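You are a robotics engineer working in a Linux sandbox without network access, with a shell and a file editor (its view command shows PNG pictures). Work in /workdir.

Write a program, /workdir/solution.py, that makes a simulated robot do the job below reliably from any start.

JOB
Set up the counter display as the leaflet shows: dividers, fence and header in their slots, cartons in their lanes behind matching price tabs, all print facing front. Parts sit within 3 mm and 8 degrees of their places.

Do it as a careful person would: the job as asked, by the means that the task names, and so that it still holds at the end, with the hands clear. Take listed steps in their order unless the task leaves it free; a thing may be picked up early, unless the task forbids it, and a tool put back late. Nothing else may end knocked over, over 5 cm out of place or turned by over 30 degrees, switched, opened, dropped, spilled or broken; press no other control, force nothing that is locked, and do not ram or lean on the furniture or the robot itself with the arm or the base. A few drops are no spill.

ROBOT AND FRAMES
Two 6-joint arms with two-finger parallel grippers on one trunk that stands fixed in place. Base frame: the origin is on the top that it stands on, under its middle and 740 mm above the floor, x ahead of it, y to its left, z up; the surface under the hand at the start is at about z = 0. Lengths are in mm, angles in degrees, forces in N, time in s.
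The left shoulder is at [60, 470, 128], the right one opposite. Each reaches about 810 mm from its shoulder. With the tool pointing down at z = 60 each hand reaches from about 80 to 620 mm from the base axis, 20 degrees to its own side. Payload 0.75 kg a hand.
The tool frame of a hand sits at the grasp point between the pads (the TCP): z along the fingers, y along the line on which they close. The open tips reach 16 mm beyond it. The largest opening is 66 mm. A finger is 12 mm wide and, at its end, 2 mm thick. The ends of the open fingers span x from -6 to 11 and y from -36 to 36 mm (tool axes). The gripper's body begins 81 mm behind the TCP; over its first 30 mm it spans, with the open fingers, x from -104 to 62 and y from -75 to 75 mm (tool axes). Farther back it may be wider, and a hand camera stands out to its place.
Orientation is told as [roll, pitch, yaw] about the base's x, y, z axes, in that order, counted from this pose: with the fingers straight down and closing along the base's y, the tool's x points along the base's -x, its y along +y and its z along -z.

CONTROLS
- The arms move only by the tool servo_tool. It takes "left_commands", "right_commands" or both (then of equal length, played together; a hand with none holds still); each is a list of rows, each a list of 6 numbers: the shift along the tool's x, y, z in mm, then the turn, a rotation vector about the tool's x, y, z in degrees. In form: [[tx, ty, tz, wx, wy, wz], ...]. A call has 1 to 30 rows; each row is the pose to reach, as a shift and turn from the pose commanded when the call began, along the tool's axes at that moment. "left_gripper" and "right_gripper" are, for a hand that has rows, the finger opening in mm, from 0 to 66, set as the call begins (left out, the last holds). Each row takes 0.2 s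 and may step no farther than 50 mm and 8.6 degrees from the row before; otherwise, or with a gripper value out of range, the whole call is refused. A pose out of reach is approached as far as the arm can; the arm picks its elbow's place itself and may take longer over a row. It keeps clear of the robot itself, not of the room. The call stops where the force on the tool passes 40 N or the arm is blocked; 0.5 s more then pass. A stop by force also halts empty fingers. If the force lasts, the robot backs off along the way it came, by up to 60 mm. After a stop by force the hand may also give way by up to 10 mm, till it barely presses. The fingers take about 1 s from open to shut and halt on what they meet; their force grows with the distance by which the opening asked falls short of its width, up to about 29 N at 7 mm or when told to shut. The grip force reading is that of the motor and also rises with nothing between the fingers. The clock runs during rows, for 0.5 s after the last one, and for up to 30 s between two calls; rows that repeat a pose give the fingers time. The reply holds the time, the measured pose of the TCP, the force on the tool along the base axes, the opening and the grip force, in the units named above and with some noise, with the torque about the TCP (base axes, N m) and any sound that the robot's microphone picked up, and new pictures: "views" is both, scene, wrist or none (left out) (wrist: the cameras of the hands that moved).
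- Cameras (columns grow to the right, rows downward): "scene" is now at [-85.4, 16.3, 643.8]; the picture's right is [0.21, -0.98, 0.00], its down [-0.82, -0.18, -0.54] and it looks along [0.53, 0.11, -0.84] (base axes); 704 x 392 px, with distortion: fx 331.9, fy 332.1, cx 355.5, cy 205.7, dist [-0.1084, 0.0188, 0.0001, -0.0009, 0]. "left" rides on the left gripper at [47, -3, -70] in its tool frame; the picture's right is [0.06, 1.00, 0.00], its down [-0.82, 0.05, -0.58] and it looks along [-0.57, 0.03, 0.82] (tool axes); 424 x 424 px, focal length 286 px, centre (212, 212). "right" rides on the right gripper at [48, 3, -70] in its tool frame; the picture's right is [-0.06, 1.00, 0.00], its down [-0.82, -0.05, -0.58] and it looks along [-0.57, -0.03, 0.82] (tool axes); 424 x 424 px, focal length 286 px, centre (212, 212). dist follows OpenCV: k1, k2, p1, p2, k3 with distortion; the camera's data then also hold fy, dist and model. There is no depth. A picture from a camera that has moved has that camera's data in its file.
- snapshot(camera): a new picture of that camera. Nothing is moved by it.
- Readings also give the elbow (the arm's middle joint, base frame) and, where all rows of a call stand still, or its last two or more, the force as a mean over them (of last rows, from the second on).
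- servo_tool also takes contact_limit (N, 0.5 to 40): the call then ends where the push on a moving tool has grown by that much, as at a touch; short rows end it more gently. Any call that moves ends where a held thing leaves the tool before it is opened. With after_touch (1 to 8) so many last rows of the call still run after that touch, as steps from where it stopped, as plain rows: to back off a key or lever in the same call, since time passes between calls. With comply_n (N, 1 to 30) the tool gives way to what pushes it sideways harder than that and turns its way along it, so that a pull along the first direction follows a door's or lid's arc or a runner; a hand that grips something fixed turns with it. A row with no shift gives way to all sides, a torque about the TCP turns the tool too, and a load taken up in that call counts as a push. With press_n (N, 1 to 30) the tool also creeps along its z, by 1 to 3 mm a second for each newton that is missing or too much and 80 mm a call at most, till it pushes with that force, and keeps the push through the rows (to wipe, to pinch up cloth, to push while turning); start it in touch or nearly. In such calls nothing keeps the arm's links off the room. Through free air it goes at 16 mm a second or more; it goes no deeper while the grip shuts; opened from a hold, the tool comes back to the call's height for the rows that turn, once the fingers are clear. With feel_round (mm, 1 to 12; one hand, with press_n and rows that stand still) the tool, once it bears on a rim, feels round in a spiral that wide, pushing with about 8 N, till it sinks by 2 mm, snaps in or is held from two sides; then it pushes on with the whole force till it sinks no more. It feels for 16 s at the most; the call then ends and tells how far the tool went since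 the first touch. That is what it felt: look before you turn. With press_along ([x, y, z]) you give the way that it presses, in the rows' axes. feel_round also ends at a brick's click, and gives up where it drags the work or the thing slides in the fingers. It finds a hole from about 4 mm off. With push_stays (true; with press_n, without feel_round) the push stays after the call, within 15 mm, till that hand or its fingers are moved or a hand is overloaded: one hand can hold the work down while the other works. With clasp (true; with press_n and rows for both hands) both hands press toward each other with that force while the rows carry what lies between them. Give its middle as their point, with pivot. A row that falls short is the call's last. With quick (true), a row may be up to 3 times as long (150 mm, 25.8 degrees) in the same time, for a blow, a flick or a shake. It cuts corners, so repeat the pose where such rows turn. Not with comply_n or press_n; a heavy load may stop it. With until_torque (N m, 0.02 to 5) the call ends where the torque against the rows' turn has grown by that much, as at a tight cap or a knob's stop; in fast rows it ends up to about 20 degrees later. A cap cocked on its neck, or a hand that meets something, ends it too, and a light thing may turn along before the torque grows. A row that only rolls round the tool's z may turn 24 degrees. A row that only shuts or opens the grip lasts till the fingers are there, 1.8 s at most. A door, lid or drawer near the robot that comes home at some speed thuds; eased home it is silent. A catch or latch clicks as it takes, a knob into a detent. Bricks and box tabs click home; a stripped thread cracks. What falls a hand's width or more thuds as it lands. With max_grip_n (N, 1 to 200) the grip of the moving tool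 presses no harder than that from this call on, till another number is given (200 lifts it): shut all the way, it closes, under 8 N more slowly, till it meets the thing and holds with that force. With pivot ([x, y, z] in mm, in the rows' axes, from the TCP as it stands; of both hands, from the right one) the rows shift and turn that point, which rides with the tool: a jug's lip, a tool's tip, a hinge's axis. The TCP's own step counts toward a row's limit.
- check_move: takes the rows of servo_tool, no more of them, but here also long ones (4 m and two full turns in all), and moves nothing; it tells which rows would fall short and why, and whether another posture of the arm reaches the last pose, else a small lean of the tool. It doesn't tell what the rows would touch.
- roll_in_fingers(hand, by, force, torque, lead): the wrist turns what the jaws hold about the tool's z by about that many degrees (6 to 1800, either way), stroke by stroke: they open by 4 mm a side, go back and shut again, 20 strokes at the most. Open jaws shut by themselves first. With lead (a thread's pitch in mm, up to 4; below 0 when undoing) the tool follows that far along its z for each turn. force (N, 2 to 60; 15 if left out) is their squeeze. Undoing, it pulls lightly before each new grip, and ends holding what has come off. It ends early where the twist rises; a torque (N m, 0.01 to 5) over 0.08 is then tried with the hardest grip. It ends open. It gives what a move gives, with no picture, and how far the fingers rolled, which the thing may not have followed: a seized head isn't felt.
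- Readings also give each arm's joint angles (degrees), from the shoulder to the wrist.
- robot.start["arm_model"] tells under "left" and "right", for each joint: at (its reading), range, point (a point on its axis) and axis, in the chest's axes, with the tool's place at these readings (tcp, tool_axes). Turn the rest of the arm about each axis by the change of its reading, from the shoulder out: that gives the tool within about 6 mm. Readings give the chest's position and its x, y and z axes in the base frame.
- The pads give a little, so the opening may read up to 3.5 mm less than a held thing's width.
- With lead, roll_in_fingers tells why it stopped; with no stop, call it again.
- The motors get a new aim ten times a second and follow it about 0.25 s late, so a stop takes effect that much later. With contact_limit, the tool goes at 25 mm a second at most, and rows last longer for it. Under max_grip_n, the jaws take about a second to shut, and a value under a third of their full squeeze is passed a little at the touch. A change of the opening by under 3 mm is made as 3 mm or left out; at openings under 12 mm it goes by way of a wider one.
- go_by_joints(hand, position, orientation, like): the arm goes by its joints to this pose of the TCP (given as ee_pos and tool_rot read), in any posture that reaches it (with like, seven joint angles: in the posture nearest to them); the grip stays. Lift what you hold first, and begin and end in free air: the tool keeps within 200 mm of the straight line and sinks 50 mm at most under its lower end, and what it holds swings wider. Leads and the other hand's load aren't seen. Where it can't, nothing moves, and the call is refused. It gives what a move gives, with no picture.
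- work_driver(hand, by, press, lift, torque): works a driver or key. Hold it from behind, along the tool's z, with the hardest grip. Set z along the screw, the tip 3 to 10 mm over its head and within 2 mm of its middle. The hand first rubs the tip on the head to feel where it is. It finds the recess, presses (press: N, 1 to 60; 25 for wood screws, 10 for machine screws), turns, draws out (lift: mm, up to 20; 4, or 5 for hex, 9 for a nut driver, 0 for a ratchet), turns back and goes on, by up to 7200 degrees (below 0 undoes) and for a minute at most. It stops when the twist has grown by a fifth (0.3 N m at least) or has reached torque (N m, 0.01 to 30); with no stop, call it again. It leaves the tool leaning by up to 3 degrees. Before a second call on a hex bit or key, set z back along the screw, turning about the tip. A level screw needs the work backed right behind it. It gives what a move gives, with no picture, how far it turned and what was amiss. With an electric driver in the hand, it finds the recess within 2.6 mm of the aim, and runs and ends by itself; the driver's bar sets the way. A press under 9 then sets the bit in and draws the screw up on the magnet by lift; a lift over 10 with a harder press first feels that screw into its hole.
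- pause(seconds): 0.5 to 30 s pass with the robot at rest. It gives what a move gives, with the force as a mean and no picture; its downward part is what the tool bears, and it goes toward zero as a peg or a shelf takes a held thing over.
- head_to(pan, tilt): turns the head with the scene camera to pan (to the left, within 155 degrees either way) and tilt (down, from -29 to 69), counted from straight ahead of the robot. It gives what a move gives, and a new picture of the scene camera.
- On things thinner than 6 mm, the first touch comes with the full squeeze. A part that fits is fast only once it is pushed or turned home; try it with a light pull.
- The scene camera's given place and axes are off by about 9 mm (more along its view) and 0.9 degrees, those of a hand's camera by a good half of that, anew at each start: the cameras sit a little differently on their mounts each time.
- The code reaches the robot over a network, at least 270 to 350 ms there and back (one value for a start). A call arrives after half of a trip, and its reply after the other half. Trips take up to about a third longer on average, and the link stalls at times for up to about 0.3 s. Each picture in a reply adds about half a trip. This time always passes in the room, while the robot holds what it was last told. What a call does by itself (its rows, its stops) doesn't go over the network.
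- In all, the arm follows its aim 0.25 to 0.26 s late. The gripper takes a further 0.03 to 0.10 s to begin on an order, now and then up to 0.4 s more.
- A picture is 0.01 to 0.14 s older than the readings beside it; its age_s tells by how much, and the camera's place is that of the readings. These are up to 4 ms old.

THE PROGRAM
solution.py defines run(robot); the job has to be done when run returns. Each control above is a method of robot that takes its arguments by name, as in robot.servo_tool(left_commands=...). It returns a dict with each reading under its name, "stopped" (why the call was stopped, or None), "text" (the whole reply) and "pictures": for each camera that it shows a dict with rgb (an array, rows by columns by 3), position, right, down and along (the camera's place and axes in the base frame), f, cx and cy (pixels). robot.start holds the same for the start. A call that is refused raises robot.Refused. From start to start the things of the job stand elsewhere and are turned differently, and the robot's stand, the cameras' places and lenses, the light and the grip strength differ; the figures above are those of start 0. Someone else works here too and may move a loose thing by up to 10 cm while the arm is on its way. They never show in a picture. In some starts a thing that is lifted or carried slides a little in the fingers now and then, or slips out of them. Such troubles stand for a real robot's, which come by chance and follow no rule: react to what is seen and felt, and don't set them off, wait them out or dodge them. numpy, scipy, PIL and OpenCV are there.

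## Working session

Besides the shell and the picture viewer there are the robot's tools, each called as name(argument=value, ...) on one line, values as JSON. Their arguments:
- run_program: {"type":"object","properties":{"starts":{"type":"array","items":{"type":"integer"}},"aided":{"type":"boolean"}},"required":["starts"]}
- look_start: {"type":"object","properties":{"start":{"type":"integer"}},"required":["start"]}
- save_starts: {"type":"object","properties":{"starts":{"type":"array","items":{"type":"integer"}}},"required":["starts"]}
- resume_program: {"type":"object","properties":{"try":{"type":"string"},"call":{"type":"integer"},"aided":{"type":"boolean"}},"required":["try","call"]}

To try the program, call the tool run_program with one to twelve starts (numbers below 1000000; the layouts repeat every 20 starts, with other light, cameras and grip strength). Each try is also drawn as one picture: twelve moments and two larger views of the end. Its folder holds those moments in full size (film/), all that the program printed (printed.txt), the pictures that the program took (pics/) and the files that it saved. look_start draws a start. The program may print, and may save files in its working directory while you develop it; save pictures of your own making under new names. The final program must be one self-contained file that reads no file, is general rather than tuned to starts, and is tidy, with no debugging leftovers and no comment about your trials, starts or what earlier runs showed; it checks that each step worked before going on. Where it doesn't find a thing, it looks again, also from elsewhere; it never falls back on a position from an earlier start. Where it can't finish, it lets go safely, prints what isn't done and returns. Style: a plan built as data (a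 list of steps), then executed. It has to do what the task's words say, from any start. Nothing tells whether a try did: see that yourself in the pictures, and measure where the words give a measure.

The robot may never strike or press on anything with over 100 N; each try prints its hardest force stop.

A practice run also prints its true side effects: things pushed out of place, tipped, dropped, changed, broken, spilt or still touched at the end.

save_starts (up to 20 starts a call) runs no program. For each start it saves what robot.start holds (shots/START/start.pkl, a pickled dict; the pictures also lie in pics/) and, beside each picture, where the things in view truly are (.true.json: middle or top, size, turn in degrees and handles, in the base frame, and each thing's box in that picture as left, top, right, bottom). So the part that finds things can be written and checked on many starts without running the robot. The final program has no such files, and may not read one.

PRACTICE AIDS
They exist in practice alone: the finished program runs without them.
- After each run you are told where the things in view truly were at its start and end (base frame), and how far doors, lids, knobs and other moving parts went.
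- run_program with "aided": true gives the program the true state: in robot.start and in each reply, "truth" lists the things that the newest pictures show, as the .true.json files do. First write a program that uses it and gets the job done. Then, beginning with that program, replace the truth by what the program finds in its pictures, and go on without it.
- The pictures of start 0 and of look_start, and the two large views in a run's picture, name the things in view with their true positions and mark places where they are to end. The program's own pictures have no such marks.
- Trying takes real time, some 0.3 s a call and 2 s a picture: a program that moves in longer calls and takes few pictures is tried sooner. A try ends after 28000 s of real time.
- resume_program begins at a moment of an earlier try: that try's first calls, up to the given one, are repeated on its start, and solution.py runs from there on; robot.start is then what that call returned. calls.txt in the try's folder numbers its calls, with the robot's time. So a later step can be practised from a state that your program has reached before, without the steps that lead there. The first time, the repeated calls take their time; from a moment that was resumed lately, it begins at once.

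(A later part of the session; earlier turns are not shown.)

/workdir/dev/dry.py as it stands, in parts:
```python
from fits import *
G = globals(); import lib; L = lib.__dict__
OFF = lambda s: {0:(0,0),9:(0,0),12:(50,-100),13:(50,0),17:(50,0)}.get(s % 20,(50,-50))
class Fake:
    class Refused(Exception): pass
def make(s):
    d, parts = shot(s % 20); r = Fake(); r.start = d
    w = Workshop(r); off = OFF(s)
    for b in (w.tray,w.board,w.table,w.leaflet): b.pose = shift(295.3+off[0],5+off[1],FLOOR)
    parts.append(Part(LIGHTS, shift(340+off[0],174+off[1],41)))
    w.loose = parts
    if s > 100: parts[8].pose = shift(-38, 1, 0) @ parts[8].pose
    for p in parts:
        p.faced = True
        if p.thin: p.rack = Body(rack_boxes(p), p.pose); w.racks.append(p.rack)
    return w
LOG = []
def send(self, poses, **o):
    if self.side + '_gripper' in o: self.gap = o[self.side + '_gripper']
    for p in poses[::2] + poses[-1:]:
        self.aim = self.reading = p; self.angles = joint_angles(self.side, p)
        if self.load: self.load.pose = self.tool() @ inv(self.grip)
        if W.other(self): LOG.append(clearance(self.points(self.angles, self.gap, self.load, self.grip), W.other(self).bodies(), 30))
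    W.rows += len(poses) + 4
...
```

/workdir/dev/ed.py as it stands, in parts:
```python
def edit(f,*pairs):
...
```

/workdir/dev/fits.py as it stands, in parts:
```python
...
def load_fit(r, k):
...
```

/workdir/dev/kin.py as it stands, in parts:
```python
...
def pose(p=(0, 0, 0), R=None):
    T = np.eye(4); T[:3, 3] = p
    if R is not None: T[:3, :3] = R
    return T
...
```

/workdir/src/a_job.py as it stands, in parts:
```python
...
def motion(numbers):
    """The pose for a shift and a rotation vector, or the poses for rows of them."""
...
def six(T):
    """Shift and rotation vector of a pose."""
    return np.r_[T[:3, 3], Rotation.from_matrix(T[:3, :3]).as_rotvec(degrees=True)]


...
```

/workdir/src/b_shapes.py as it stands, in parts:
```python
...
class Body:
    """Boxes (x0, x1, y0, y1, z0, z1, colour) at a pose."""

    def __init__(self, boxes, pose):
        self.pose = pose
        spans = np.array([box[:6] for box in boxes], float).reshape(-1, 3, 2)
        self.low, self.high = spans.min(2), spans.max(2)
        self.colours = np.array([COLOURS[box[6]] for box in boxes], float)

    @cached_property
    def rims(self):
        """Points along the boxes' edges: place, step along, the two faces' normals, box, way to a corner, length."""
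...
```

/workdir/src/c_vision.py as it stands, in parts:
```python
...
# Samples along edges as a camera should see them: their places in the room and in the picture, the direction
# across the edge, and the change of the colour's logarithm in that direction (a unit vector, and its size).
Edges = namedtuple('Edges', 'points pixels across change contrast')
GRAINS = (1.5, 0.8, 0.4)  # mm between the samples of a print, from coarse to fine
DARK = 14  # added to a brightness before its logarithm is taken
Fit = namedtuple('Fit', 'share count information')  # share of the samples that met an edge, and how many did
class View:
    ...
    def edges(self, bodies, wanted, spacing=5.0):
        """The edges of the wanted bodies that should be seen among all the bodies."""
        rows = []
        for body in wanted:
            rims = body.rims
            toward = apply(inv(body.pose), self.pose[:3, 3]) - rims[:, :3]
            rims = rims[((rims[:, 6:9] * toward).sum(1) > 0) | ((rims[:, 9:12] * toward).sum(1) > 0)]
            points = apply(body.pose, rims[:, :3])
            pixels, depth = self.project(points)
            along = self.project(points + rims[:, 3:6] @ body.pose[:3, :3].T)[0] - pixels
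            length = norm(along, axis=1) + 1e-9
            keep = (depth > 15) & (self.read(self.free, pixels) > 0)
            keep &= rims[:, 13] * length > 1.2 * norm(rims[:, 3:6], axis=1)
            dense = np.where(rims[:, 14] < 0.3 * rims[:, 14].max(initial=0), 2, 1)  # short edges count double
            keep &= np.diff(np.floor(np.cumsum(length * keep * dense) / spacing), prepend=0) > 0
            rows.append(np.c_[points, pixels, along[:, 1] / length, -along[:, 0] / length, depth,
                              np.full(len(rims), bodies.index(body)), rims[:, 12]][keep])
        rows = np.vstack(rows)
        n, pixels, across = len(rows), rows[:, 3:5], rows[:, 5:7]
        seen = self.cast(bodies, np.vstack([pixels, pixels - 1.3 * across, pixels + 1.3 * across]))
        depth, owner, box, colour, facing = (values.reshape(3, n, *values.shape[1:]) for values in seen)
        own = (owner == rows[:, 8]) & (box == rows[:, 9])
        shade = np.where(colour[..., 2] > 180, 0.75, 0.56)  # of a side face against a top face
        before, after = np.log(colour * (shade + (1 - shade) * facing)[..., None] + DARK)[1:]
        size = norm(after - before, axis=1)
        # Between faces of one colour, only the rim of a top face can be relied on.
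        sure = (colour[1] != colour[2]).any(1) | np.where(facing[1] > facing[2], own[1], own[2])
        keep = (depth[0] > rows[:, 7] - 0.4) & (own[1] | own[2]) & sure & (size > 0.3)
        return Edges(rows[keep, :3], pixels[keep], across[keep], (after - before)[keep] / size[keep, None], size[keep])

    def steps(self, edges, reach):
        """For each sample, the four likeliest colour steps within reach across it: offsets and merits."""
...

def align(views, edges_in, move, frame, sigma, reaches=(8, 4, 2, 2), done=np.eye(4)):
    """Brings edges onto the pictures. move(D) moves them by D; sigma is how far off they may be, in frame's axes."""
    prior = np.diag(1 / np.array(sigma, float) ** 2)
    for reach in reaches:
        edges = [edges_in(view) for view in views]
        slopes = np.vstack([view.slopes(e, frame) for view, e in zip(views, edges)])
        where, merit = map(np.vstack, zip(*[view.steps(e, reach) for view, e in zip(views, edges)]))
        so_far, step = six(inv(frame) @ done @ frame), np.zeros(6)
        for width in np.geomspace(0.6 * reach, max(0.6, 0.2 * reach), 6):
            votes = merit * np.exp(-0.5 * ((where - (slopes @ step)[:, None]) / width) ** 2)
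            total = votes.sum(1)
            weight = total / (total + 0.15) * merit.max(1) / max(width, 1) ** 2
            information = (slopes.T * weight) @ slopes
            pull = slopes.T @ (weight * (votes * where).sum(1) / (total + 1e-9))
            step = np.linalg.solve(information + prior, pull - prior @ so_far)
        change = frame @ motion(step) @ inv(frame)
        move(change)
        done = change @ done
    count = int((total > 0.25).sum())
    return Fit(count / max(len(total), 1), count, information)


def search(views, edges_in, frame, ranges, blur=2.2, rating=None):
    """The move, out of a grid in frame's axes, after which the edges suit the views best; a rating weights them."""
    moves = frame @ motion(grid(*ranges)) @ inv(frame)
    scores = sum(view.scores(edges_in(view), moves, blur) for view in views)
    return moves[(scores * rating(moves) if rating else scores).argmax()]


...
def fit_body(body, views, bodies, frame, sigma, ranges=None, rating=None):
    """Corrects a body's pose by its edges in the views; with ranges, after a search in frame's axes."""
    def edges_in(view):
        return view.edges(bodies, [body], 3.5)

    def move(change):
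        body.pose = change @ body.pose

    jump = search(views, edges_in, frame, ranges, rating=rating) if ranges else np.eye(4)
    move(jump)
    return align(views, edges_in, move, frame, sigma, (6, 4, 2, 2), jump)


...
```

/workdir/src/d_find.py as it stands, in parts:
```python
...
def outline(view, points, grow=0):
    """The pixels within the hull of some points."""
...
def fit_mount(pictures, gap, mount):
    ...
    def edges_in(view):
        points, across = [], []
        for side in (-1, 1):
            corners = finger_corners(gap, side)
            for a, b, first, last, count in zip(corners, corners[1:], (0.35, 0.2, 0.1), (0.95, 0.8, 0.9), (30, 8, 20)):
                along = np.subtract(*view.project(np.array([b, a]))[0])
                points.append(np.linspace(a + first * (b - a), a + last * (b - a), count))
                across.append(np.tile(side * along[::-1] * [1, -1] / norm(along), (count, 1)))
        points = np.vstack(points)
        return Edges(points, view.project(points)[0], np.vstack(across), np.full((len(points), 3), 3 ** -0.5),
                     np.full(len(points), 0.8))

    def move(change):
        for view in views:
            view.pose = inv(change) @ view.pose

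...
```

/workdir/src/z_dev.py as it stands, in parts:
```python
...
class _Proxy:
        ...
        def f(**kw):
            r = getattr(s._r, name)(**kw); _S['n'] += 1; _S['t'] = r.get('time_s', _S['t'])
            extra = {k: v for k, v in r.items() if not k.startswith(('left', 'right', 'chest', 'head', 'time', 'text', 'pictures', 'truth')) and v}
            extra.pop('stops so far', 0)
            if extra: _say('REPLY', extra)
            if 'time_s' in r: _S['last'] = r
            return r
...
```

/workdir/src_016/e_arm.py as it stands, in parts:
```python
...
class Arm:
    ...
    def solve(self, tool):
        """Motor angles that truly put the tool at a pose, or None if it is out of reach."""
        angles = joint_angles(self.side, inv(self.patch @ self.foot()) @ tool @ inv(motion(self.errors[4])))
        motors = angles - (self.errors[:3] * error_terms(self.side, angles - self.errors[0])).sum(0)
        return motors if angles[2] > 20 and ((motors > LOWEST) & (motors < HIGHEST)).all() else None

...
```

View /workdir/pics/f.png

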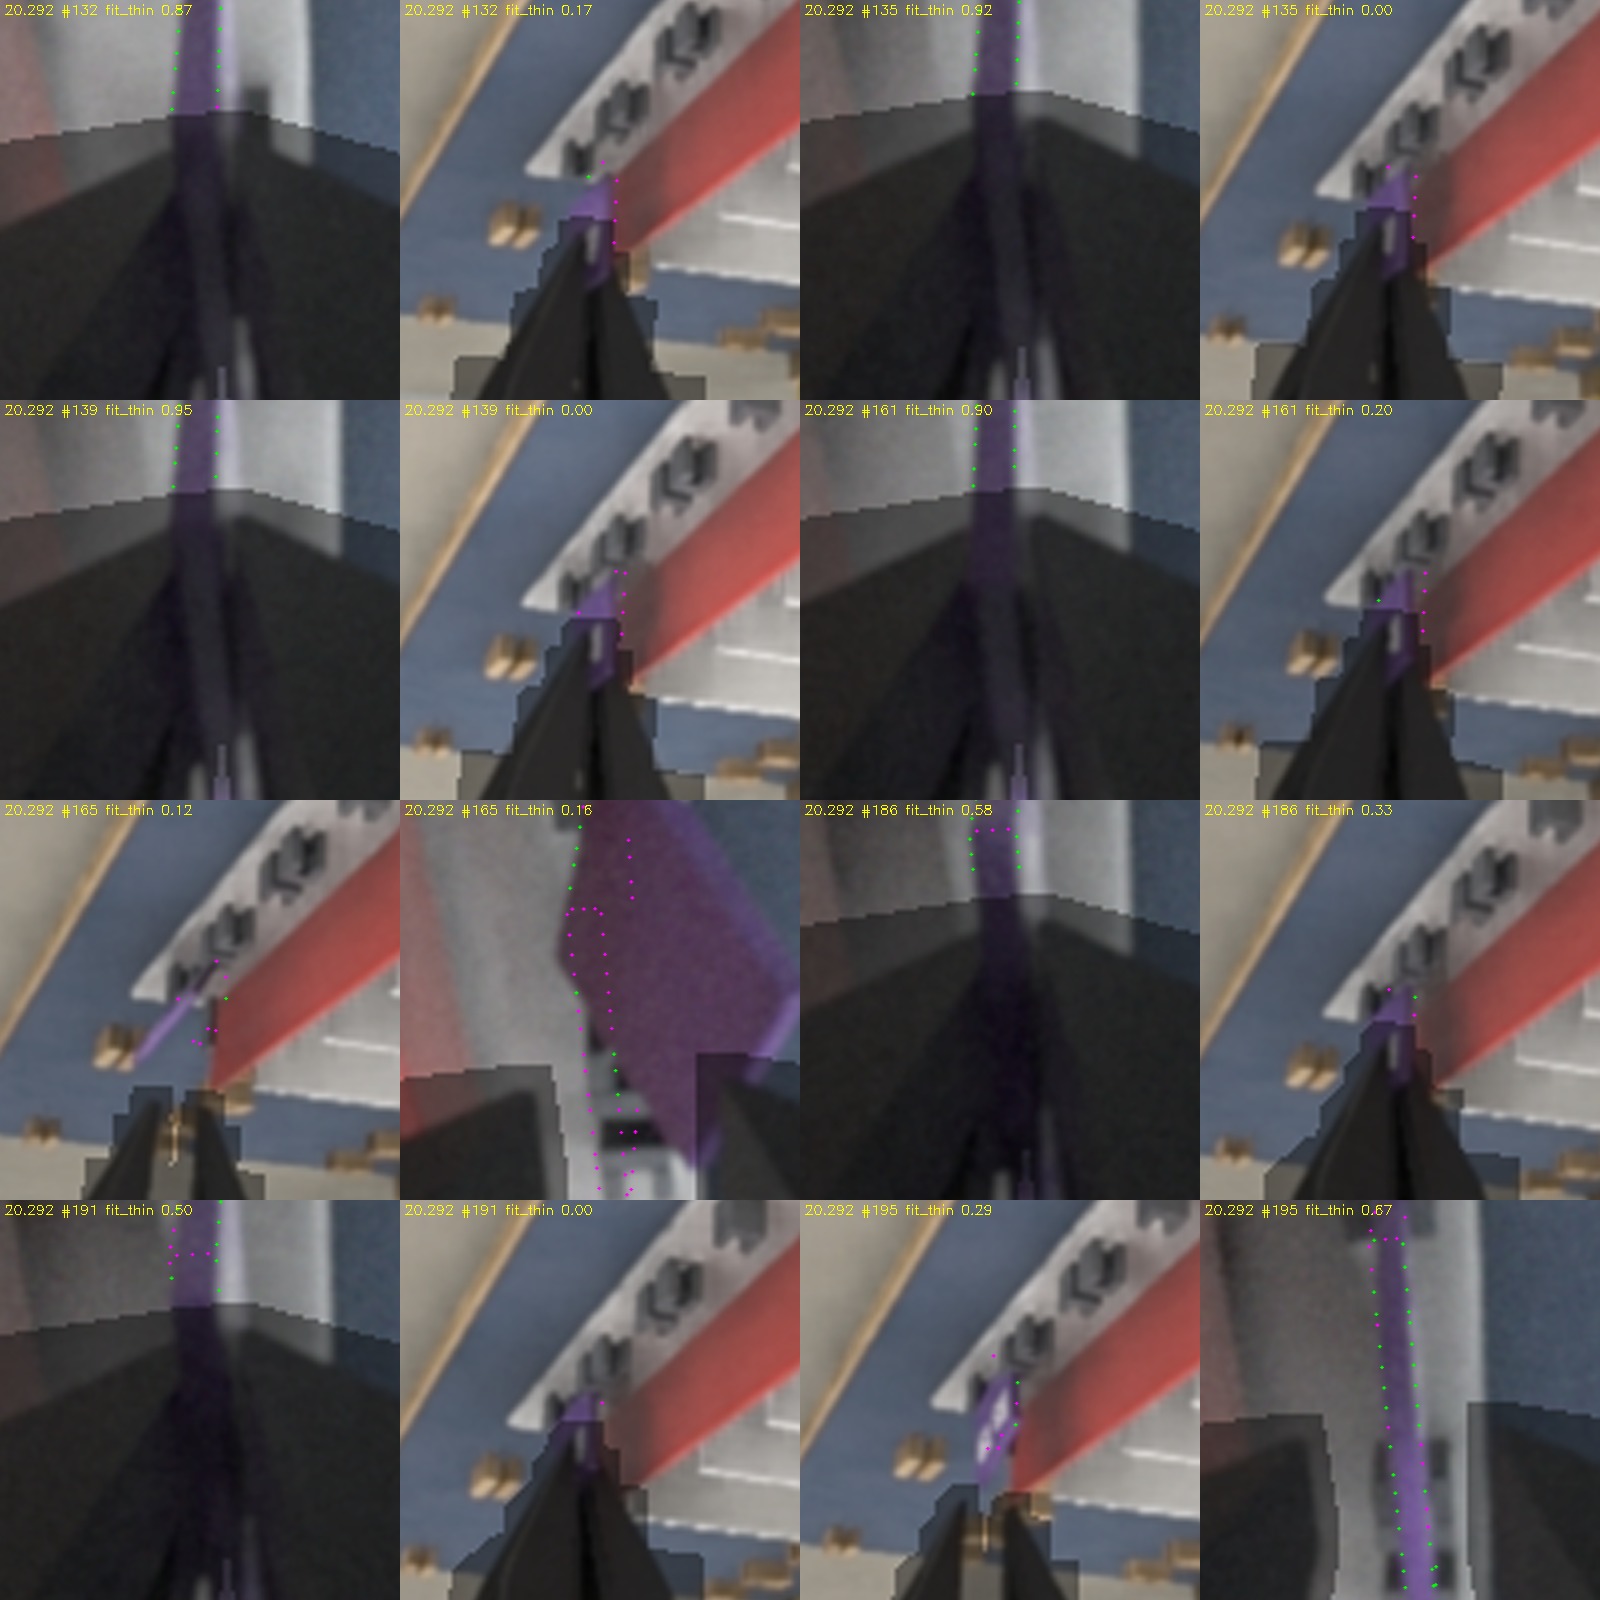

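```bash
cd /workdir/dev; ./tr 20.312 150 | awk '/PLACED 3/{f=1} f; /PLACED 4/{exit}' | grep -v ' cam \| tray \|face_on\|settle\|locate' ; echo; for s in 265 272; do ./tr 20.$s 150 | awk '/PICKED header/{f=1} f; /PLACED 16/{exit}' | grep -v ' cam \| tray \|face_on\|settle' | head -24; echo; done
```

```text
[155 338s] PLACED 3 divider [1.0 0.2 1.4 0.2 -0.3 -0.4]
[158 348s] LEG fence ('right', 'final', 13, 'yaw 90 tilt -0') cpu 40
[167 370s] glide right [-1.1 -1.1 0.1 0.2 -0.2 0.0] F [0.4 0.3 -1.8]
[167 370s] PICKED fence right 1.7 False
[172 380s] #102 body fit_thin fence 0.7 149 moved [0.8 -0.1 0.8 0.0 -0.9 -0.2] at [-79.8 -1.3 44.2 0.7 -0.3 0.3]
[178 398s] feel right [0.0 2.4 2.9 0.7 -0.3 0.1] F [0.1 -0.9 4.4]
[180 398s] #107 body fit_thin fence 0.6 126 moved [0.6 0.0 -2.7 0.0 -0.7 0.0] at [-81.1 3.0 35.4 1.6 -0.0 0.1]
[182 402s] glide right [-0.2 -1.0 -1.4 -0.2 0.2 0.1] F [0.1 0.8 -2.9]
[184 402s] #113 body fit_thin fence 0.5 116 moved [-0.5 -0.0 0.7 0.0 -0.2 -0.0] at [-81.3 3.2 45.0 1.7 -0.0 0.2]
[184 402s] #114 body fit_thin fence 0.5 120 moved [-0.5 -0.0 0.9 0.0 -0.3 -0.] at [-81.3 3.3 44.8 1.8 -0.0 0.2]
[189 420s] feel right [0.0 0.9 0.6 0.2 -0.1 0.2] F [0.1 0. -0.3]
[191 420s] #120 body fit_thin fence 0.7 158 moved [-2.8 -0.0 1.9 0.0 1.2 0.0] at [-81.3 3.5 28.3 -0.8 0.0 0.2]
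[193 425s] glide right [0.4 0.4 1.6 -0.2 0.0 -0.0] F [0.7 0.8 2.9]
[195 425s] #126 body fit_thin fence 0.6 128 moved [0.1 -0.0 0.0 -0.0 1.9 0.] at [-80.2 -0.1 21.3 -2.3 0.2 0.4]
[196 425s] SETBACK the fence did not go all the way down
[206 456s] #132 body fit_thin fence 0.7 157 moved [-0. 0.1 6.9 0.0 -0.0 0.1] at [-81.6 1.2 37.9 -0.0 -0.2 -0.5]
[210 473s] feel right [0.1 -0.5 -2. -0.0 0.0 0.1] F [0.3 2. 1.7]
[212 473s] #137 body fit_thin fence 0.7 143 moved [0.9 -0.0 2.1 0.0 -1.5 -0.2] at [-81.2 -0.2 25.1 1.5 0.1 0.2]
[214 477s] glide right [0.1 0.0 2.0 0.0 0.0 0.2] F [-1.9 -5.5 3.2]
[216 477s] #143 body fit_thin fence 0.7 135 moved [-1.0 -0.0 -0.3 -0.0 2.2 -0.0] at [-80.3 0.9 22.2 -2.6 0.0 0.6]
[217 477s] SETBACK the fence did not go all the way down
[227 509s] #149 body fit_thin fence 0.7 168 moved [1.1 0.1 1.8 0.1 -1.5 0.1] at [-82.1 -0.5 39.7 1.1 -0.1 -0.3]
[233 528s] feel right [1.1 1.2 1.2 0.4 0.1 -0.0] F [0.8 1.8 3.3]
[235 528s] #154 body fit_thin fence 0.7 165 moved [0.4 0. -0.2 0.0 -3.6 -0.0] at [-80.5 3.2 31.4 4.2 0.0 -0.0]
[237 532s] glide right [0.5 -0.2 -1.1 -0.2 0.1 -0.0] F [0.2 0.6 -1.9]
[239 532s] #160 body fit_thin fence 0.7 171 moved [-0.6 0.0 -0.1 0.0 -0.1 -0.0] at [-80.4 4.0 50.3 4.1 0.1 -0.1]
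[244 550s] feel right [0.1 1.1 0.7 0.2 -0.0 0.3] F [0.6 1.5 0.1]
[246 550s] #166 body fit_thin fence 0.8 178 moved [-2.6 -0.0 0.9 -0.0 -0.4 0.0] at [-80.9 3.4 28.7 0.6 0.3 0.2]
[248 555s] glide right [0.5 0.0 1.9 0.1 -0.0 -0.] F [-0.3 -0.5 1.5]
[250 555s] #172 body fit_thin fence 0.5 113 moved [-2.4 0.0 -2.6 0.0 1.8 0.0] at [-81.2 3.0 21.0 -1.4 0.0 0.0]
[250 555s] #173 body fit_thin fence 0.5 119 moved [-2.4 0.0 -3.1 0.0 2.0 0.0] at [-81.2 2.9 21.4 -1.7 0.0 0.0]
[251 555s] SETBACK the fence did not go all the way down
[261 588s] #179 body fit_thin fence 0.7 170 moved [3.2 0.0 1.8 0.0 -1.1 -0.0] at [-79.8 -3.5 42.8 0.5 -0.4 0.1]
[266 605s] feel right [0.6 0.3 -1.0 -0.0 -0.1 0.0] F [0.6 0.1 -0.1]
[268 605s] #184 body fit_thin fence 0.7 160 moved [-1.1 -0.0 0.7 0.0 1.0 -0.0] at [-80.5 1.6 28.1 -1.2 0. 0.1]
[270 610s] glide right [0.7 0.1 2.0 -0.1 -0.1 0.0] F [1.3 3. 0.2]
[272 610s] #190 body fit_thin fence 0.5 112 moved [-1.4 0.0 -2.0 0.0 1.6 -0.0] at [-80.5 1.4 20.4 -1.5 -0.0 0.0]
[272 610s] #191 body fit_thin fence 0.6 114 moved [-2.4 0.0 -3.5 0.0 2.8 0.0] at [-80.5 1.8 21.9 -2.7 -0.0 0.0]
[275 616s] glide right [-0.0 -0.2 -2.3 -0.2 0.0 -0.1] F [1.2 -0.8 -2.6]
[277 616s] #197 body fit_thin fence 0.5 136 moved [0.9 1.2 -0.0 -0.1 -1.6 0.0] at [-80.3 1.2 17.9 -0.1 -1.6 0.0]
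[277 616s] #198 body fit_thin fence 0.5 140 moved [0.8 2.1 -0.0 -0.0 -1.4 0.0] at [-80.3 2.1 17.9 -0.0 -1.4 0.0]
[278 616s] PLACED 4 fence [0.9 0.8 -0.0 -0.1 -1.6 0.0]

[687 1528s] PICKED header right 1.9 False
[692 1537s] #351 body fit_thin header 0.7 178 moved [-1.9 -0.3 -2.0 0.0 -0.2 -0.4] at [82.9 1.2 120.8 0.4 -0.4 -0.1]
[697 1556s] feel right [0.5 -0.6 0.8 0.1 -0.0 0.1] F [3.9 4.4 1.7]
[699 1556s] #356 body fit_thin header 0.7 148 moved [-2.9 0.0 1.5 0.1 -0.2 -0.0] at [82.3 3.4 103.4 0.4 -0.3 -0.1]
[701 1564s] glide right [0.4 0.2 1.8 0.0 0. 0.1] F [0.6 0.7 3.9]
[703 1564s] #362 body fit_thin header 0.7 155 moved [-2.2 0.0 1.2 0.2 0.1 0.0] at [82.7 3.3 70.0 -0.0 -0.3 -0.0]
[706 1571s] glide right [-0.2 1.1 -1. 0.1 -0.0 0.4] F [0.9 -0.2 -2.]
[708 1571s] #368 body fit_thin header 0.8 313 moved [3.7 1.9 -0.5 0.0 -2.2 -0.1] at [86.0 1.9 69.4 0.0 -2.2 -0.1]
[709 1571s] SETBACK the header is off its place
[712 1580s] glide right [0.2 0.1 -0.2 0.0 0. 0.1] F [-4.5 -3.6 -1.9]
[715 1590s] LEG header ('right', 'final', 9, 'yaw 90 tilt -30') cpu 130
[717 1596s] #372 body locate header 0.5 66 moved [-4.1 2.1 0.0 -0.0 2.6 0.0] at [81.9 2.4 69.3 0. 0.4 -0.1]
[719 1599s] #373 body locate header 0.7 102 moved [0.7 -0.0 -0.0 -0.0 0.0 -0.0] at [82.7 2.3 69.2 -0.0 0.4 -0.1]
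[724 1611s] glide right [-0.0 0.9 -4.7 -0.1 0.0 -0.0] F [1.2 0.8 -2.9]
[724 1611s] PICKED header right 1.9 False
[729 1619s] #376 body fit_thin header 0.7 211 moved [1.1 -0.3 -1.9 0.1 0.3 -0.4] at [82.8 -2.3 118.0 -0.4 -0.7 0.0]
[734 1638s] feel right [2.7 -0.6 3.2 0.4 0.0 -0.4] F [0.7 -0.8 6.5]
[736 1638s] #381 body fit_thin header 0.5 132 moved [0.3 -0.1 -0.3 -0.3 -1.6 -0.0] at [84.1 1.8 105.7 2.1 0.1 -0.2]
[736 1638s] #382 body fit_thin header 0.5 135 moved [0.3 -0.1 -0.3 -0.3 -1.6 -0.0] at [84.1 1.8 105.6 2.1 0.1 -0.2]
[738 1642s] glide right [0.6 0.0 -0.1 0.0 0.1 0.1] F [-0.7 -1.2 -1.4]
[740 1642s] #388 body fit_thin header 0.5 149 moved [-0.5 0.1 -0.0 0.4 -0.3 -0.0] at [84.6 3.6 121.2 2.6 -0.4 -0.3]
[740 1642s] #389 body fit_thin header 0.5 149 moved [-0.5 0.1 -0.0 0.4 -0.3 -0.0] at [84.6 3.6 121.2 2.6 -0.4 -0.3]
[744 1661s] feel right [0.4 -0.0 4.8 0.1 -0.4 -0.1] F [3.2 1.5 0.5]
[746 1661s] #395 body fit_thin header 0.5 138 moved [-0.3 0.0 0.3 -0.0 -0.0 0.0] at [82.6 -0.1 107.3 0.3 -0.5 -0.1]

[693 1463s] PICKED header right 1.9 False
[698 1472s] #378 body fit_thin header 0.8 214 moved [-2.8 -0.1 1.7 0.4 0.3 0.0] at [84.6 0.4 118.0 -0.5 -0.7 -0.3]
[702 1489s] feel right [-0.7 0.6 2.1 0.2 -0.0 0.2] F [-1. -0.7 -0.5]
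[704 1489s] #383 body fit_thin header 0.7 201 moved [-1.6 -0.0 1.8 0.2 3.8 0.0] at [81.8 -2.7 104.6 -3.5 -0.2 0.1]
[706 1493s] glide right [-1.2 0.1 -0.6 -0.0 0.1 0.1] F [-4.5 -3.7 -1.9]
[708 1493s] #389 body fit_thin header 0.7 184 moved [-0.0 -0.1 0.7 0.0 0.1 -0.1] at [81.2 -3.8 121.6 -3.6 -0.0 0.6]
[712 1510s] feel right [-0.3 -0.3 6.3 0.6 -0.6 0.1] F [2.7 2.6 0.9]
[714 1510s] #394 body fit_thin header 0.7 178 moved [0.8 0.0 -0.2 -0.0 -0.1 0.] at [82.4 0.2 108.3 0.7 -0.6 0.1]
[717 1526s] feel right [0.9 0.1 3.3 0.4 -0.5 -0.1] F [-2.6 -1.9 -0.1]
[719 1526s] #400 body fit_thin header 0.7 162 moved [-0.0 -0.1 0.1 -0.0 0.1 -0.0] at [84.0 0.6 101.4 0.1 -0.4 0.1]
[721 1534s] glide right [-0.2 -0.1 3.0 0.2 -0.2 0.1] F [1. 0.6 1.3]
[723 1534s] #406 body fit_thin header 0.8 220 moved [0.5 0.4 -3.0 0.3 -0.3 0.1] at [82.2 0.9 71.1 0.3 -0.6 -0.0]
[726 1542s] glide right [-0.9 -0.1 0.0 0.2 -0.0 -0.2] F [1.6 0.7 -2.9]
[728 1542s] #412 body fit_thin header 0.8 292 moved [4.7 0.1 -0.1 0.0 -2.3 -0.2] at [87.0 0.1 69.9 0.0 -2.3 -0.2]
[729 1542s] SETBACK the header is off its place
[732 1550s] glide right [-0.6 0.5 -0. 0.2 -0.0 -0.0] F [-3.7 -3.4 -2.3]
[735 1560s] LEG header ('right', 'final', 6, 'yaw 90 tilt -20') cpu 140
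[737 1566s] #416 body locate header 0.3 66 moved [-4.5 1.0 0.0 -0.1 2.9 0.1] at [82.4 0.8 69.7 -0.0 0.5 -0.1]
[737 1566s] SETBACK the header is not where it was
[754 1622s] #418 body inspect header 0.6 1006 moved [-4.0 -1.4 1.1 -0.2 3.0 0.0] at [82.9 -1.6 70.8 -0.1 0.6 -0.2]
[754 1622s] faces [[1.0, -0.0, -0.0], [0.0, 1.0, -0.0], [0.01, 0.0, 1.0]]
[754 1622s] INSPECTED header [430.7 -91.7 87.6] [[1.0, -0.0, 0.0], [0.0, 1.0, 0.0], [0.0, 0.0, 1.0]]
[754 1622s] PLACED 16 header [0.6 -1.6 0. 0. 0. -0.2]
```

```bash
cd /workdir/dev; python hit.py 20.265:368 20.272:412 20.312:132,126 c=4 s=1 crop=424 step=5
```

```text
(no output)
```

View /workdir/pics/f.png

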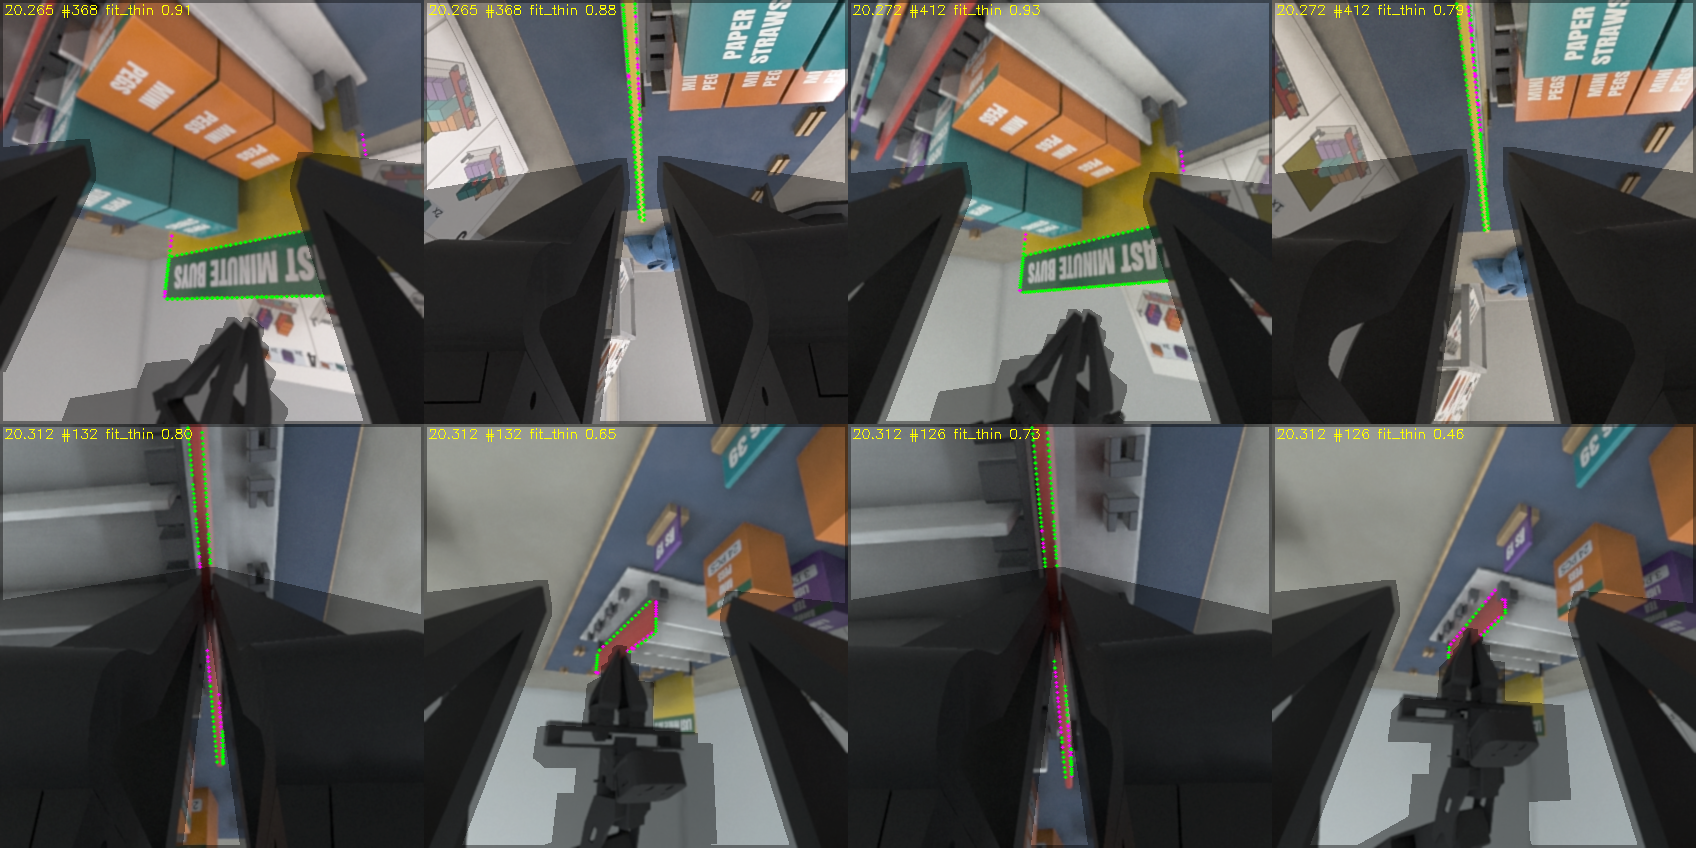

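```bash
cd /workdir/dev; cp -r ../src ../src_020; python - <<'EOF'
from ed import edit
edit('c_vision.py',
("""# across the edge, and the change of the colour's logarithm in that direction (a unit vector, and its size).
Edges = namedtuple('Edges', 'points pixels across change contrast')
""","""# across the edge, the change of the colour's logarithm in that direction (a unit vector, and its size), and
# whether that direction leads out of the body (1), into it (-1) or neither.
Edges = namedtuple('Edges', 'points pixels across change contrast outward')
"""),
("""        return Edges(rows[keep, :3], pixels[keep], across[keep], (after - before)[keep] / size[keep, None], size[keep])
""","""        outward = (owner[1] == rows[:, 8]) * 1.0 - (owner[2] == rows[:, 8])
        change = (after - before) / size.clip(0.3)[:, None]
        return Edges(*(values[keep] for values in (rows[:, :3], pixels, across, change, size, outward)))
"""),
(("def align(","def search("),
'''def align(views, edges_in, move, frame, sigma, reaches, done, swell=0.001):
    """Brings edges onto the pictures. move(D) moves them by D, and done is how far they were moved before.

    Sigma is how far off they may be, in frame's axes; swell is by how many pixels a view may widen their outline.
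    """
    prior = np.diag(np.r_[sigma, [swell] * len(views)] ** -2.0)
    for reach in reaches:
        edges = [edges_in(view) for view in views]
        slopes = np.vstack([np.c_[view.slopes(e, frame), np.outer(e.outward, own)]
                            for view, e, own in zip(views, edges, np.eye(len(views)))])
        where, merit = map(np.vstack, zip(*[view.steps(e, reach) for view, e in zip(views, edges)]))
        so_far, step = np.r_[six(inv(frame) @ done @ frame), np.zeros(len(views))], np.zeros(len(prior))
        for width in np.geomspace(0.6 * reach, max(0.6, 0.2 * reach), 6):
            votes = merit * np.exp(-0.5 * ((where - (slopes @ step)[:, None]) / width) ** 2)
            total = votes.sum(1)
            weight = total / (total + 0.15) * merit.max(1) / max(width, 1) ** 2
            information = (slopes.T * weight) @ slopes
            pull = slopes.T @ (weight * (votes * where).sum(1) / (total + 1e-9))
            step = np.linalg.solve(information + prior, pull - prior @ so_far)
        change = frame @ motion(step[:6]) @ inv(frame)
        move(change)
        done = change @ done
    count = int((total > 0.25).sum())
    return Fit(count / max(len(total), 1), count, information[:6, :6])


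'''),
("    return align(views, edges_in, move, frame, sigma, (6, 4, 2, 2), jump)\n","    return align(views, edges_in, move, frame, sigma, (6, 4, 2, 2), jump, SWELL if body.thin else 0.001)\n"),
("DARK = 14 ","SWELL = 1.0  # pixels by which blur and glints may widen a thin part, whose width is thus no guide to its distance\nDARK = 14 "),
)
edit('b_shapes.py',
('''    """Boxes (x0, x1, y0, y1, z0, z1, colour) at a pose."""
''','''    """Boxes (x0, x1, y0, y1, z0, z1, colour) at a pose."""
    thin = False
'''))
edit('d_find.py',
("                     np.full(len(points), 0.8))","                     np.full(len(points), 0.8), np.zeros(len(points)))"))
open('swell.py','w').write('''from fits import *
import re, lib, collections
L=lib.__dict__
rows=collections.defaultdict(list)
for d0 in sorted(sum((glob.glob('/workdir/runs/%03d_*'%int(r)) for r in sys.argv[1:]),[])):
    r='%d.%s'%(int(d0[14:17]),d0.split('start')[1]); stage=9
    for l in open(d0+'/trace.txt'):
        if 'PICKED' in l: stage=0
        m=re.match(r'\\[(\\d+) .*#(\\d+) body fit_thin ([a-z ]+) ([\\d.]+) (\\d+)',l)
        if not m: continue
        d,views,bodies,tg=load_fit(r,int(m[2])); p=tg[0]; frame,sigma,ranges=d['args']
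        if ranges: continue
        kind='free' if sigma[1]==2 else 'first' if stage==0 else 'later'; stage=1
        if kind=='later': continue
        out=[]
        for sw in (0.001,0.4,1.0,3.0):
            L['SWELL']=sw; p.pose=d['before']; f=fit_body(p,views,bodies,frame,sigma)
            out.append(np.r_[six(inv(d['before'])@p.pose),f.share])
        rows[kind,m[3].split()[-1]].append(out)
for k,v in sorted(rows.items()):
    v=np.array(v); print(k,len(v))
    for i in range(v.shape[1]): print('   mean',v[:,i].mean(0).round(1),'p90',np.percentile(np.abs(v[:,i,:6]),90,axis=0).round(1),'max',np.abs(v[:,i,:6]).max(0).round(1))
''')
EOF
time python swell.py 19 20
```

```text
('first', 'divider') 96
   mean [-0.1  0.9  0.4  0.1  0.   0.1  0.8] p90 [0.3 2.1 2.  0.7 0.1 0.3] max [0.6 3.2 5.5 0.9 0.2 0.5]
   mean [-0.1  0.8  0.4  0.2  0.   0.   0.9] p90 [0.2 2.1 2.1 0.7 0.1 0.2] max [0.6 3.1 5.9 1.  0.4 0.3]
   mean [-0.   0.8  0.4  0.2  0.   0.   0.9] p90 [0.2 2.1 2.1 0.7 0.1 0.2] max [0.6 3.  5.9 1.  0.5 0.3]
   mean [-0.   0.8  0.4  0.2  0.   0.   0.9] p90 [0.3 2.1 2.2 0.7 0.1 0.2] max [0.7 3.  6.  1.  0.5 0.3]
('first', 'fence') 24
   mean [ 0.1 -0.6  0.1  0.2 -0.1 -0.   0.7] p90 [0.2 1.3 1.8 0.6 0.4 0.2] max [0.2 1.9 2.4 0.9 0.7 0.4]
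   mean [ 0.  -0.4  0.5  0.1 -0.1 -0.   0.7] p90 [0.2 1.  1.8 0.5 0.4 0.2] max [0.2 1.5 2.  0.9 0.6 0.4]
   mean [ 0.  -0.3  0.5  0.1 -0.1 -0.   0.7] p90 [0.2 0.9 1.7 0.5 0.4 0.2] max [0.2 1.5 1.9 0.9 0.6 0.4]
   mean [ 0.  -0.3  0.5  0.1 -0.1 -0.   0.7] p90 [0.2 0.9 1.7 0.6 0.4 0.3] max [0.3 1.4 1.8 1.  0.6 0.4]
('first', 'header') 23
   mean [ 0.6 -1.4  0.7 -0.  -0.4 -0.   0.7] p90 [1.1 2.9 3.3 0.8 0.5 0.3] max [2.  4.  5.2 1.5 1.2 0.5]
   mean [ 0.1 -1.3  0.7  0.1 -0.1  0.   0.8] p90 [0.3 2.7 3.1 0.9 0.2 0.4] max [0.8 3.5 5.1 1.5 0.5 0.5]
   mean [ 0.1 -1.3  0.7  0.1 -0.   0.   0.8] p90 [0.3 2.7 3.1 0.9 0.1 0.4] max [0.7 3.5 5.1 1.5 0.2 0.5]
   mean [ 0.1 -1.3  0.7  0.1 -0.   0.   0.8] p90 [0.2 2.7 3.1 0.9 0.1 0.4] max [0.8 3.5 5.1 1.5 0.2 0.5]
('first', 'tab') 73
   mean [-0.  -0.1  0.1  0.  -0.1  0.   0.6] p90 [0.2 1.3 2.1 1.4 0.2 0.1] max [0.4 3.7 3.  2.  0.3 0.2]
   mean [-0.  -0.1  0.4  0.2 -0.   0.   0.7] p90 [0.2 1.2 2.1 1.1 0.1 0.1] max [0.4 2.9 2.8 2.1 0.2 0.2]
   mean [-0.  -0.1  0.4  0.2 -0.   0.   0.7] p90 [0.2 1.3 2.2 1.1 0.1 0.1] max [0.4 2.6 2.9 2.  0.2 0.2]
   mean [-0.  -0.1  0.4  0.2 -0.   0.   0.7] p90 [0.2 1.3 2.1 1.1 0.1 0.1] max [0.4 2.6 3.  1.6 0.2 0.3]
('free', 'divider') 96
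   mean [ 0.   0.3  0.1 -0.1 -0.   0.1  1. ] p90 [0.9 0.8 1.1 0.4 1.3 0.4] max [2.  1.1 1.6 0.7 3.5 0.6]
   mean [ 0.1  0.1  0.   0.1  0.2 -0.1  1. ] p90 [1.  0.6 0.9 0.3 1.5 0.3] max [1.9 1.1 1.4 0.6 2.3 0.7]
   mean [ 0.1  0.1  0.   0.1  0.2 -0.1  1. ] p90 [0.8 0.6 0.9 0.4 1.5 0.4] max [1.8 1.  1.3 0.7 3.5 0.7]
   mean [ 0.1  0.1  0.   0.1  0.3 -0.2  1. ] p90 [0.9 0.6 0.8 0.4 1.5 0.5] max [1.5 1.  1.3 0.7 3.7 0.8]
('free', 'fence') 24
   mean [ 0.2 -0.  -0.7  0.  -0.1  0.1  0.6] p90 [0.7 1.  0.9 0.2 1.4 0.2] max [1.1 2.3 1.  0.4 2.3 0.3]
   mean [ 0.4  0.  -0.5 -0.  -0.3  0.1  0.6] p90 [1.1 1.1 0.8 0.2 1.2 0.2] max [1.2 2.1 1.  0.3 2.4 0.4]
   mean [ 0.4  0.1 -0.3 -0.  -0.4  0.1  0.6] p90 [1.1 1.2 0.7 0.2 0.9 0.2] max [1.3 2.4 0.8 0.3 1.6 0.3]
   mean [ 0.4  0.2 -0.3 -0.  -0.2  0.1  0.6] p90 [1.1 1.1 0.7 0.2 0.7 0.2] max [1.2 2.4 0.9 0.2 1.2 0.3]
('free', 'header') 23
   mean [ 2.  -0.5 -0.1  0.1 -1.1 -0.1  0.8] p90 [3.2 2.8 0.5 0.3 2.2 0.4] max [4.7 3.2 0.7 0.3 2.4 0.9]
   mean [ 0.9 -0.2  0.5 -0.  -0.4 -0.1  0.9] p90 [1.8 1.1 0.9 0.1 1.2 0.3] max [2.2 3.2 1.3 0.2 2.2 0.5]
   mean [ 0.7 -0.   0.6 -0.  -0.2 -0.2  0.9] p90 [1.6 1.3 1.  0.2 1.  0.3] max [1.9 3.2 1.5 0.2 1.7 0.6]
   mean [ 0.7 -0.   0.6 -0.  -0.2 -0.2  0.9] p90 [1.6 1.4 1.1 0.2 1.1 0.3] max [1.9 3.3 1.5 0.2 1.6 0.6]
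('free', 'tab') 73
   mean [ 0.1  0.   0.4  0.3 -0.9 -0.2  0.6] p90 [1.  0.6 0.8 1.  2.5 0.8] max [1.5 2.  0.9 1.4 5.5 1.3]
   mean [ 0.1  0.   0.5  0.3 -0.8 -0.2  0.6] p90 [1.  0.6 0.8 1.  2.4 0.9] max [1.5 1.9 1.1 1.6 4.3 1.3]
   mean [ 0.1  0.   0.5  0.3 -0.7 -0.2  0.6] p90 [1.  0.6 0.8 1.  2.5 0.9] max [1.5 1.4 1.1 1.4 4.4 1.3]
   mean [ 0.1  0.   0.5  0.3 -0.8 -0.2  0.6] p90 [0.9 0.7 0.8 1.  2.5 0.9] max [1.5 1.6 1.1 1.4 4.3 1.3]
real	2m24.244s
user	2m19.846s
sys	0m1.289s
```

```bash
cd /workdir/dev; python - <<'EOF'
import glob,re,numpy as np,collections
num=r'-?\d+\.?\d*(?:e-?\d+)?'
res=collections.defaultdict(list)
for d in sorted(glob.glob('/workdir/runs/01[89]_*')+glob.glob('/workdir/runs/020_*')):
    L=[l for l in open(d+'/trace.txt') if re.search(' feel | glide |PICKED|SETBACK|PLACED|settle',l)]
    kind=None
    for i,l in enumerate(L):
        if 'PICKED' in l: kind=l.split()[-4]
        if ' feel ' in l and kind!='carton':
            v=[float(x) for x in re.findall(num,l.split(']',1)[1])]
            n=L[i+1]; 
            if ' feel ' in n: o='deeper'
            elif 'settle' in L[i+2] and 'glide' in n: o='up'
            else: o='pass-'+('fail' if 'SETBACK' in L[i+2]+L[i+3] else 'ok')
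            w=[float(x) for x in re.findall(num,n.split(']',1)[1])] if o.startswith('pass') and 'glide' in n else [0]*9
            res[kind,o].append((v[8],v[2],w[8],w[2],d[-3:]))
for k,v in sorted(res.items()):
    a=np.array([x[:4] for x in v]); print(k,len(v),'F',np.percentile(a[:,0],[0,50,90,100]).round(1),'dz',np.percentile(a[:,1],[0,50,90,100]).round(1),'| end F',np.percentile(a[:,2],[0,50,90,100]).round(1),'dz',np.percentile(a[:,3],[0,50,90,100]).round(1))
    if k[1].startswith('pass'): print('      ',[x for x in v if x[0]>5 or x[2]>11 or x[3]>4.5])
EOF
```

```text
('divider', 'deeper') 1 F [3.5 3.5 3.5 3.5] dz [5.5 5.5 5.5 5.5] | end F [0. 0. 0. 0.] dz [0. 0. 0. 0.]
('divider', 'pass-ok') 144 F [-1.9  0.8  1.9  3.5] dz [-5.9 -1.3  0.   1.4] | end F [-0.5  4.8  7.8 11.2] dz [0.4 1.8 2.8 5. ]
       [(0.4, -1.57, 11.1, 1.71, '222'), (0.7, -1.86, 11.2, 2.83, '228'), (-0.5, -2.62, 2.3, 4.98, '273')]
('divider', 'up') 13 F [ 1.5  4.7  9.4 10.6] dz [0.6 3.5 8.  8.2] | end F [0. 0. 0. 0.] dz [0. 0. 0. 0.]
('fence', 'pass-fail') 5 F [-0.3  0.8  1.5  1.7] dz [-2.  -1.5  0.7  0.7] | end F [0.5 2.9 6.2 8.2] dz [1.  1.6 2.  2. ]
       []
('fence', 'pass-ok') 36 F [-1.   0.8  1.6  2.4] dz [-4.  -1.2  0.3  1.2] | end F [-0.3  2.2 10.5 13.5] dz [-0.2  1.6  2.4  3.1]
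       [(1.8, -2.74, 11.5, 1.21, '222'), (0.0, -3.3, 11.1, 0.79, '230'), (0.9, -1.64, 13.5, 2.31, '292')]
('fence', 'up') 16 F [ 0.6  4.2 15.4 16.9] dz [-2.5  1.3  7.   7.6] | end F [0. 0. 0. 0.] dz [0. 0. 0. 0.]
('header', 'deeper') 14 F [-2.4  1.2  2.9  3.9] dz [3.8 5.9 7.2 7.9] | end F [0. 0. 0. 0.] dz [0. 0. 0. 0.]
('header', 'pass-fail') 3 F [-0.1  0.8  1.5  1.7] dz [-2.7  0.9  2.9  3.4] | end F [1.3 2.1 3.5 3.9] dz [1.8 2.1 2.9 3.1]
       []
('header', 'pass-ok') 31 F [-1.3  0.5  1.5  2.6] dz [-5.1 -0.6  2.1  3.1] | end F [0.8 2.5 4.2 6.3] dz [1.1 2.4 2.9 3.4]
       []
('header', 'up') 36 F [-0.5  5.2 10.  12.3] dz [-0.2  4.9  7.3  8.4] | end F [0. 0. 0. 0.] dz [0. 0. 0. 0.]
('tab', 'deeper') 1 F [1.8 1.8 1.8 1.8] dz [2.1 2.1 2.1 2.1] | end F [0. 0. 0. 0.] dz [0. 0. 0. 0.]
('tab', 'pass-fail') 6 F [ 0.2  5.8 13.2 13.9] dz [-1.1  1.6  3.   3.1] | end F [-0.6  9.  22.  24.7] dz [-0.5  5.   8.7  9.6]
       [(12.6, 3.11, 24.7, 9.6, '292'), (13.9, 2.87, 19.4, 7.79, '292'), (10.6, 1.55, 16.2, 6.89, '292')]
('tab', 'pass-ok') 103 F [-1.7  1.   1.8 13. ] dz [-4.2 -0.4  1.2  3.7] | end F [-0.6  3.5  9.6 14.5] dz [0.1 2.2 3.3 6.7]
       [(1.2, -1.09, 11.9, 2.43, '237'), (1.1, -1.77, 12.0, 0.89, '256'), (1.2, -1.26, 12.4, 0.24, '260'), (0.9, -0.19, 11.2, 1.2, '269'), (0.3, -2.44, 11.8, 2.43, '278'), (13.0, 3.73, 14.5, 6.7, '292'), (0.8, -0.39, 2.9, 5.21, '292'), (-0.1, 1.67, 0.5, 5.21, '312')]
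('tab', 'up') 15 F [ 6.9 13.7 17.2 17.7] dz [4.4 6.4 7.3 7.8] | end F [0. 0. 0. 0.] dz [0. 0. 0. 0.]
```

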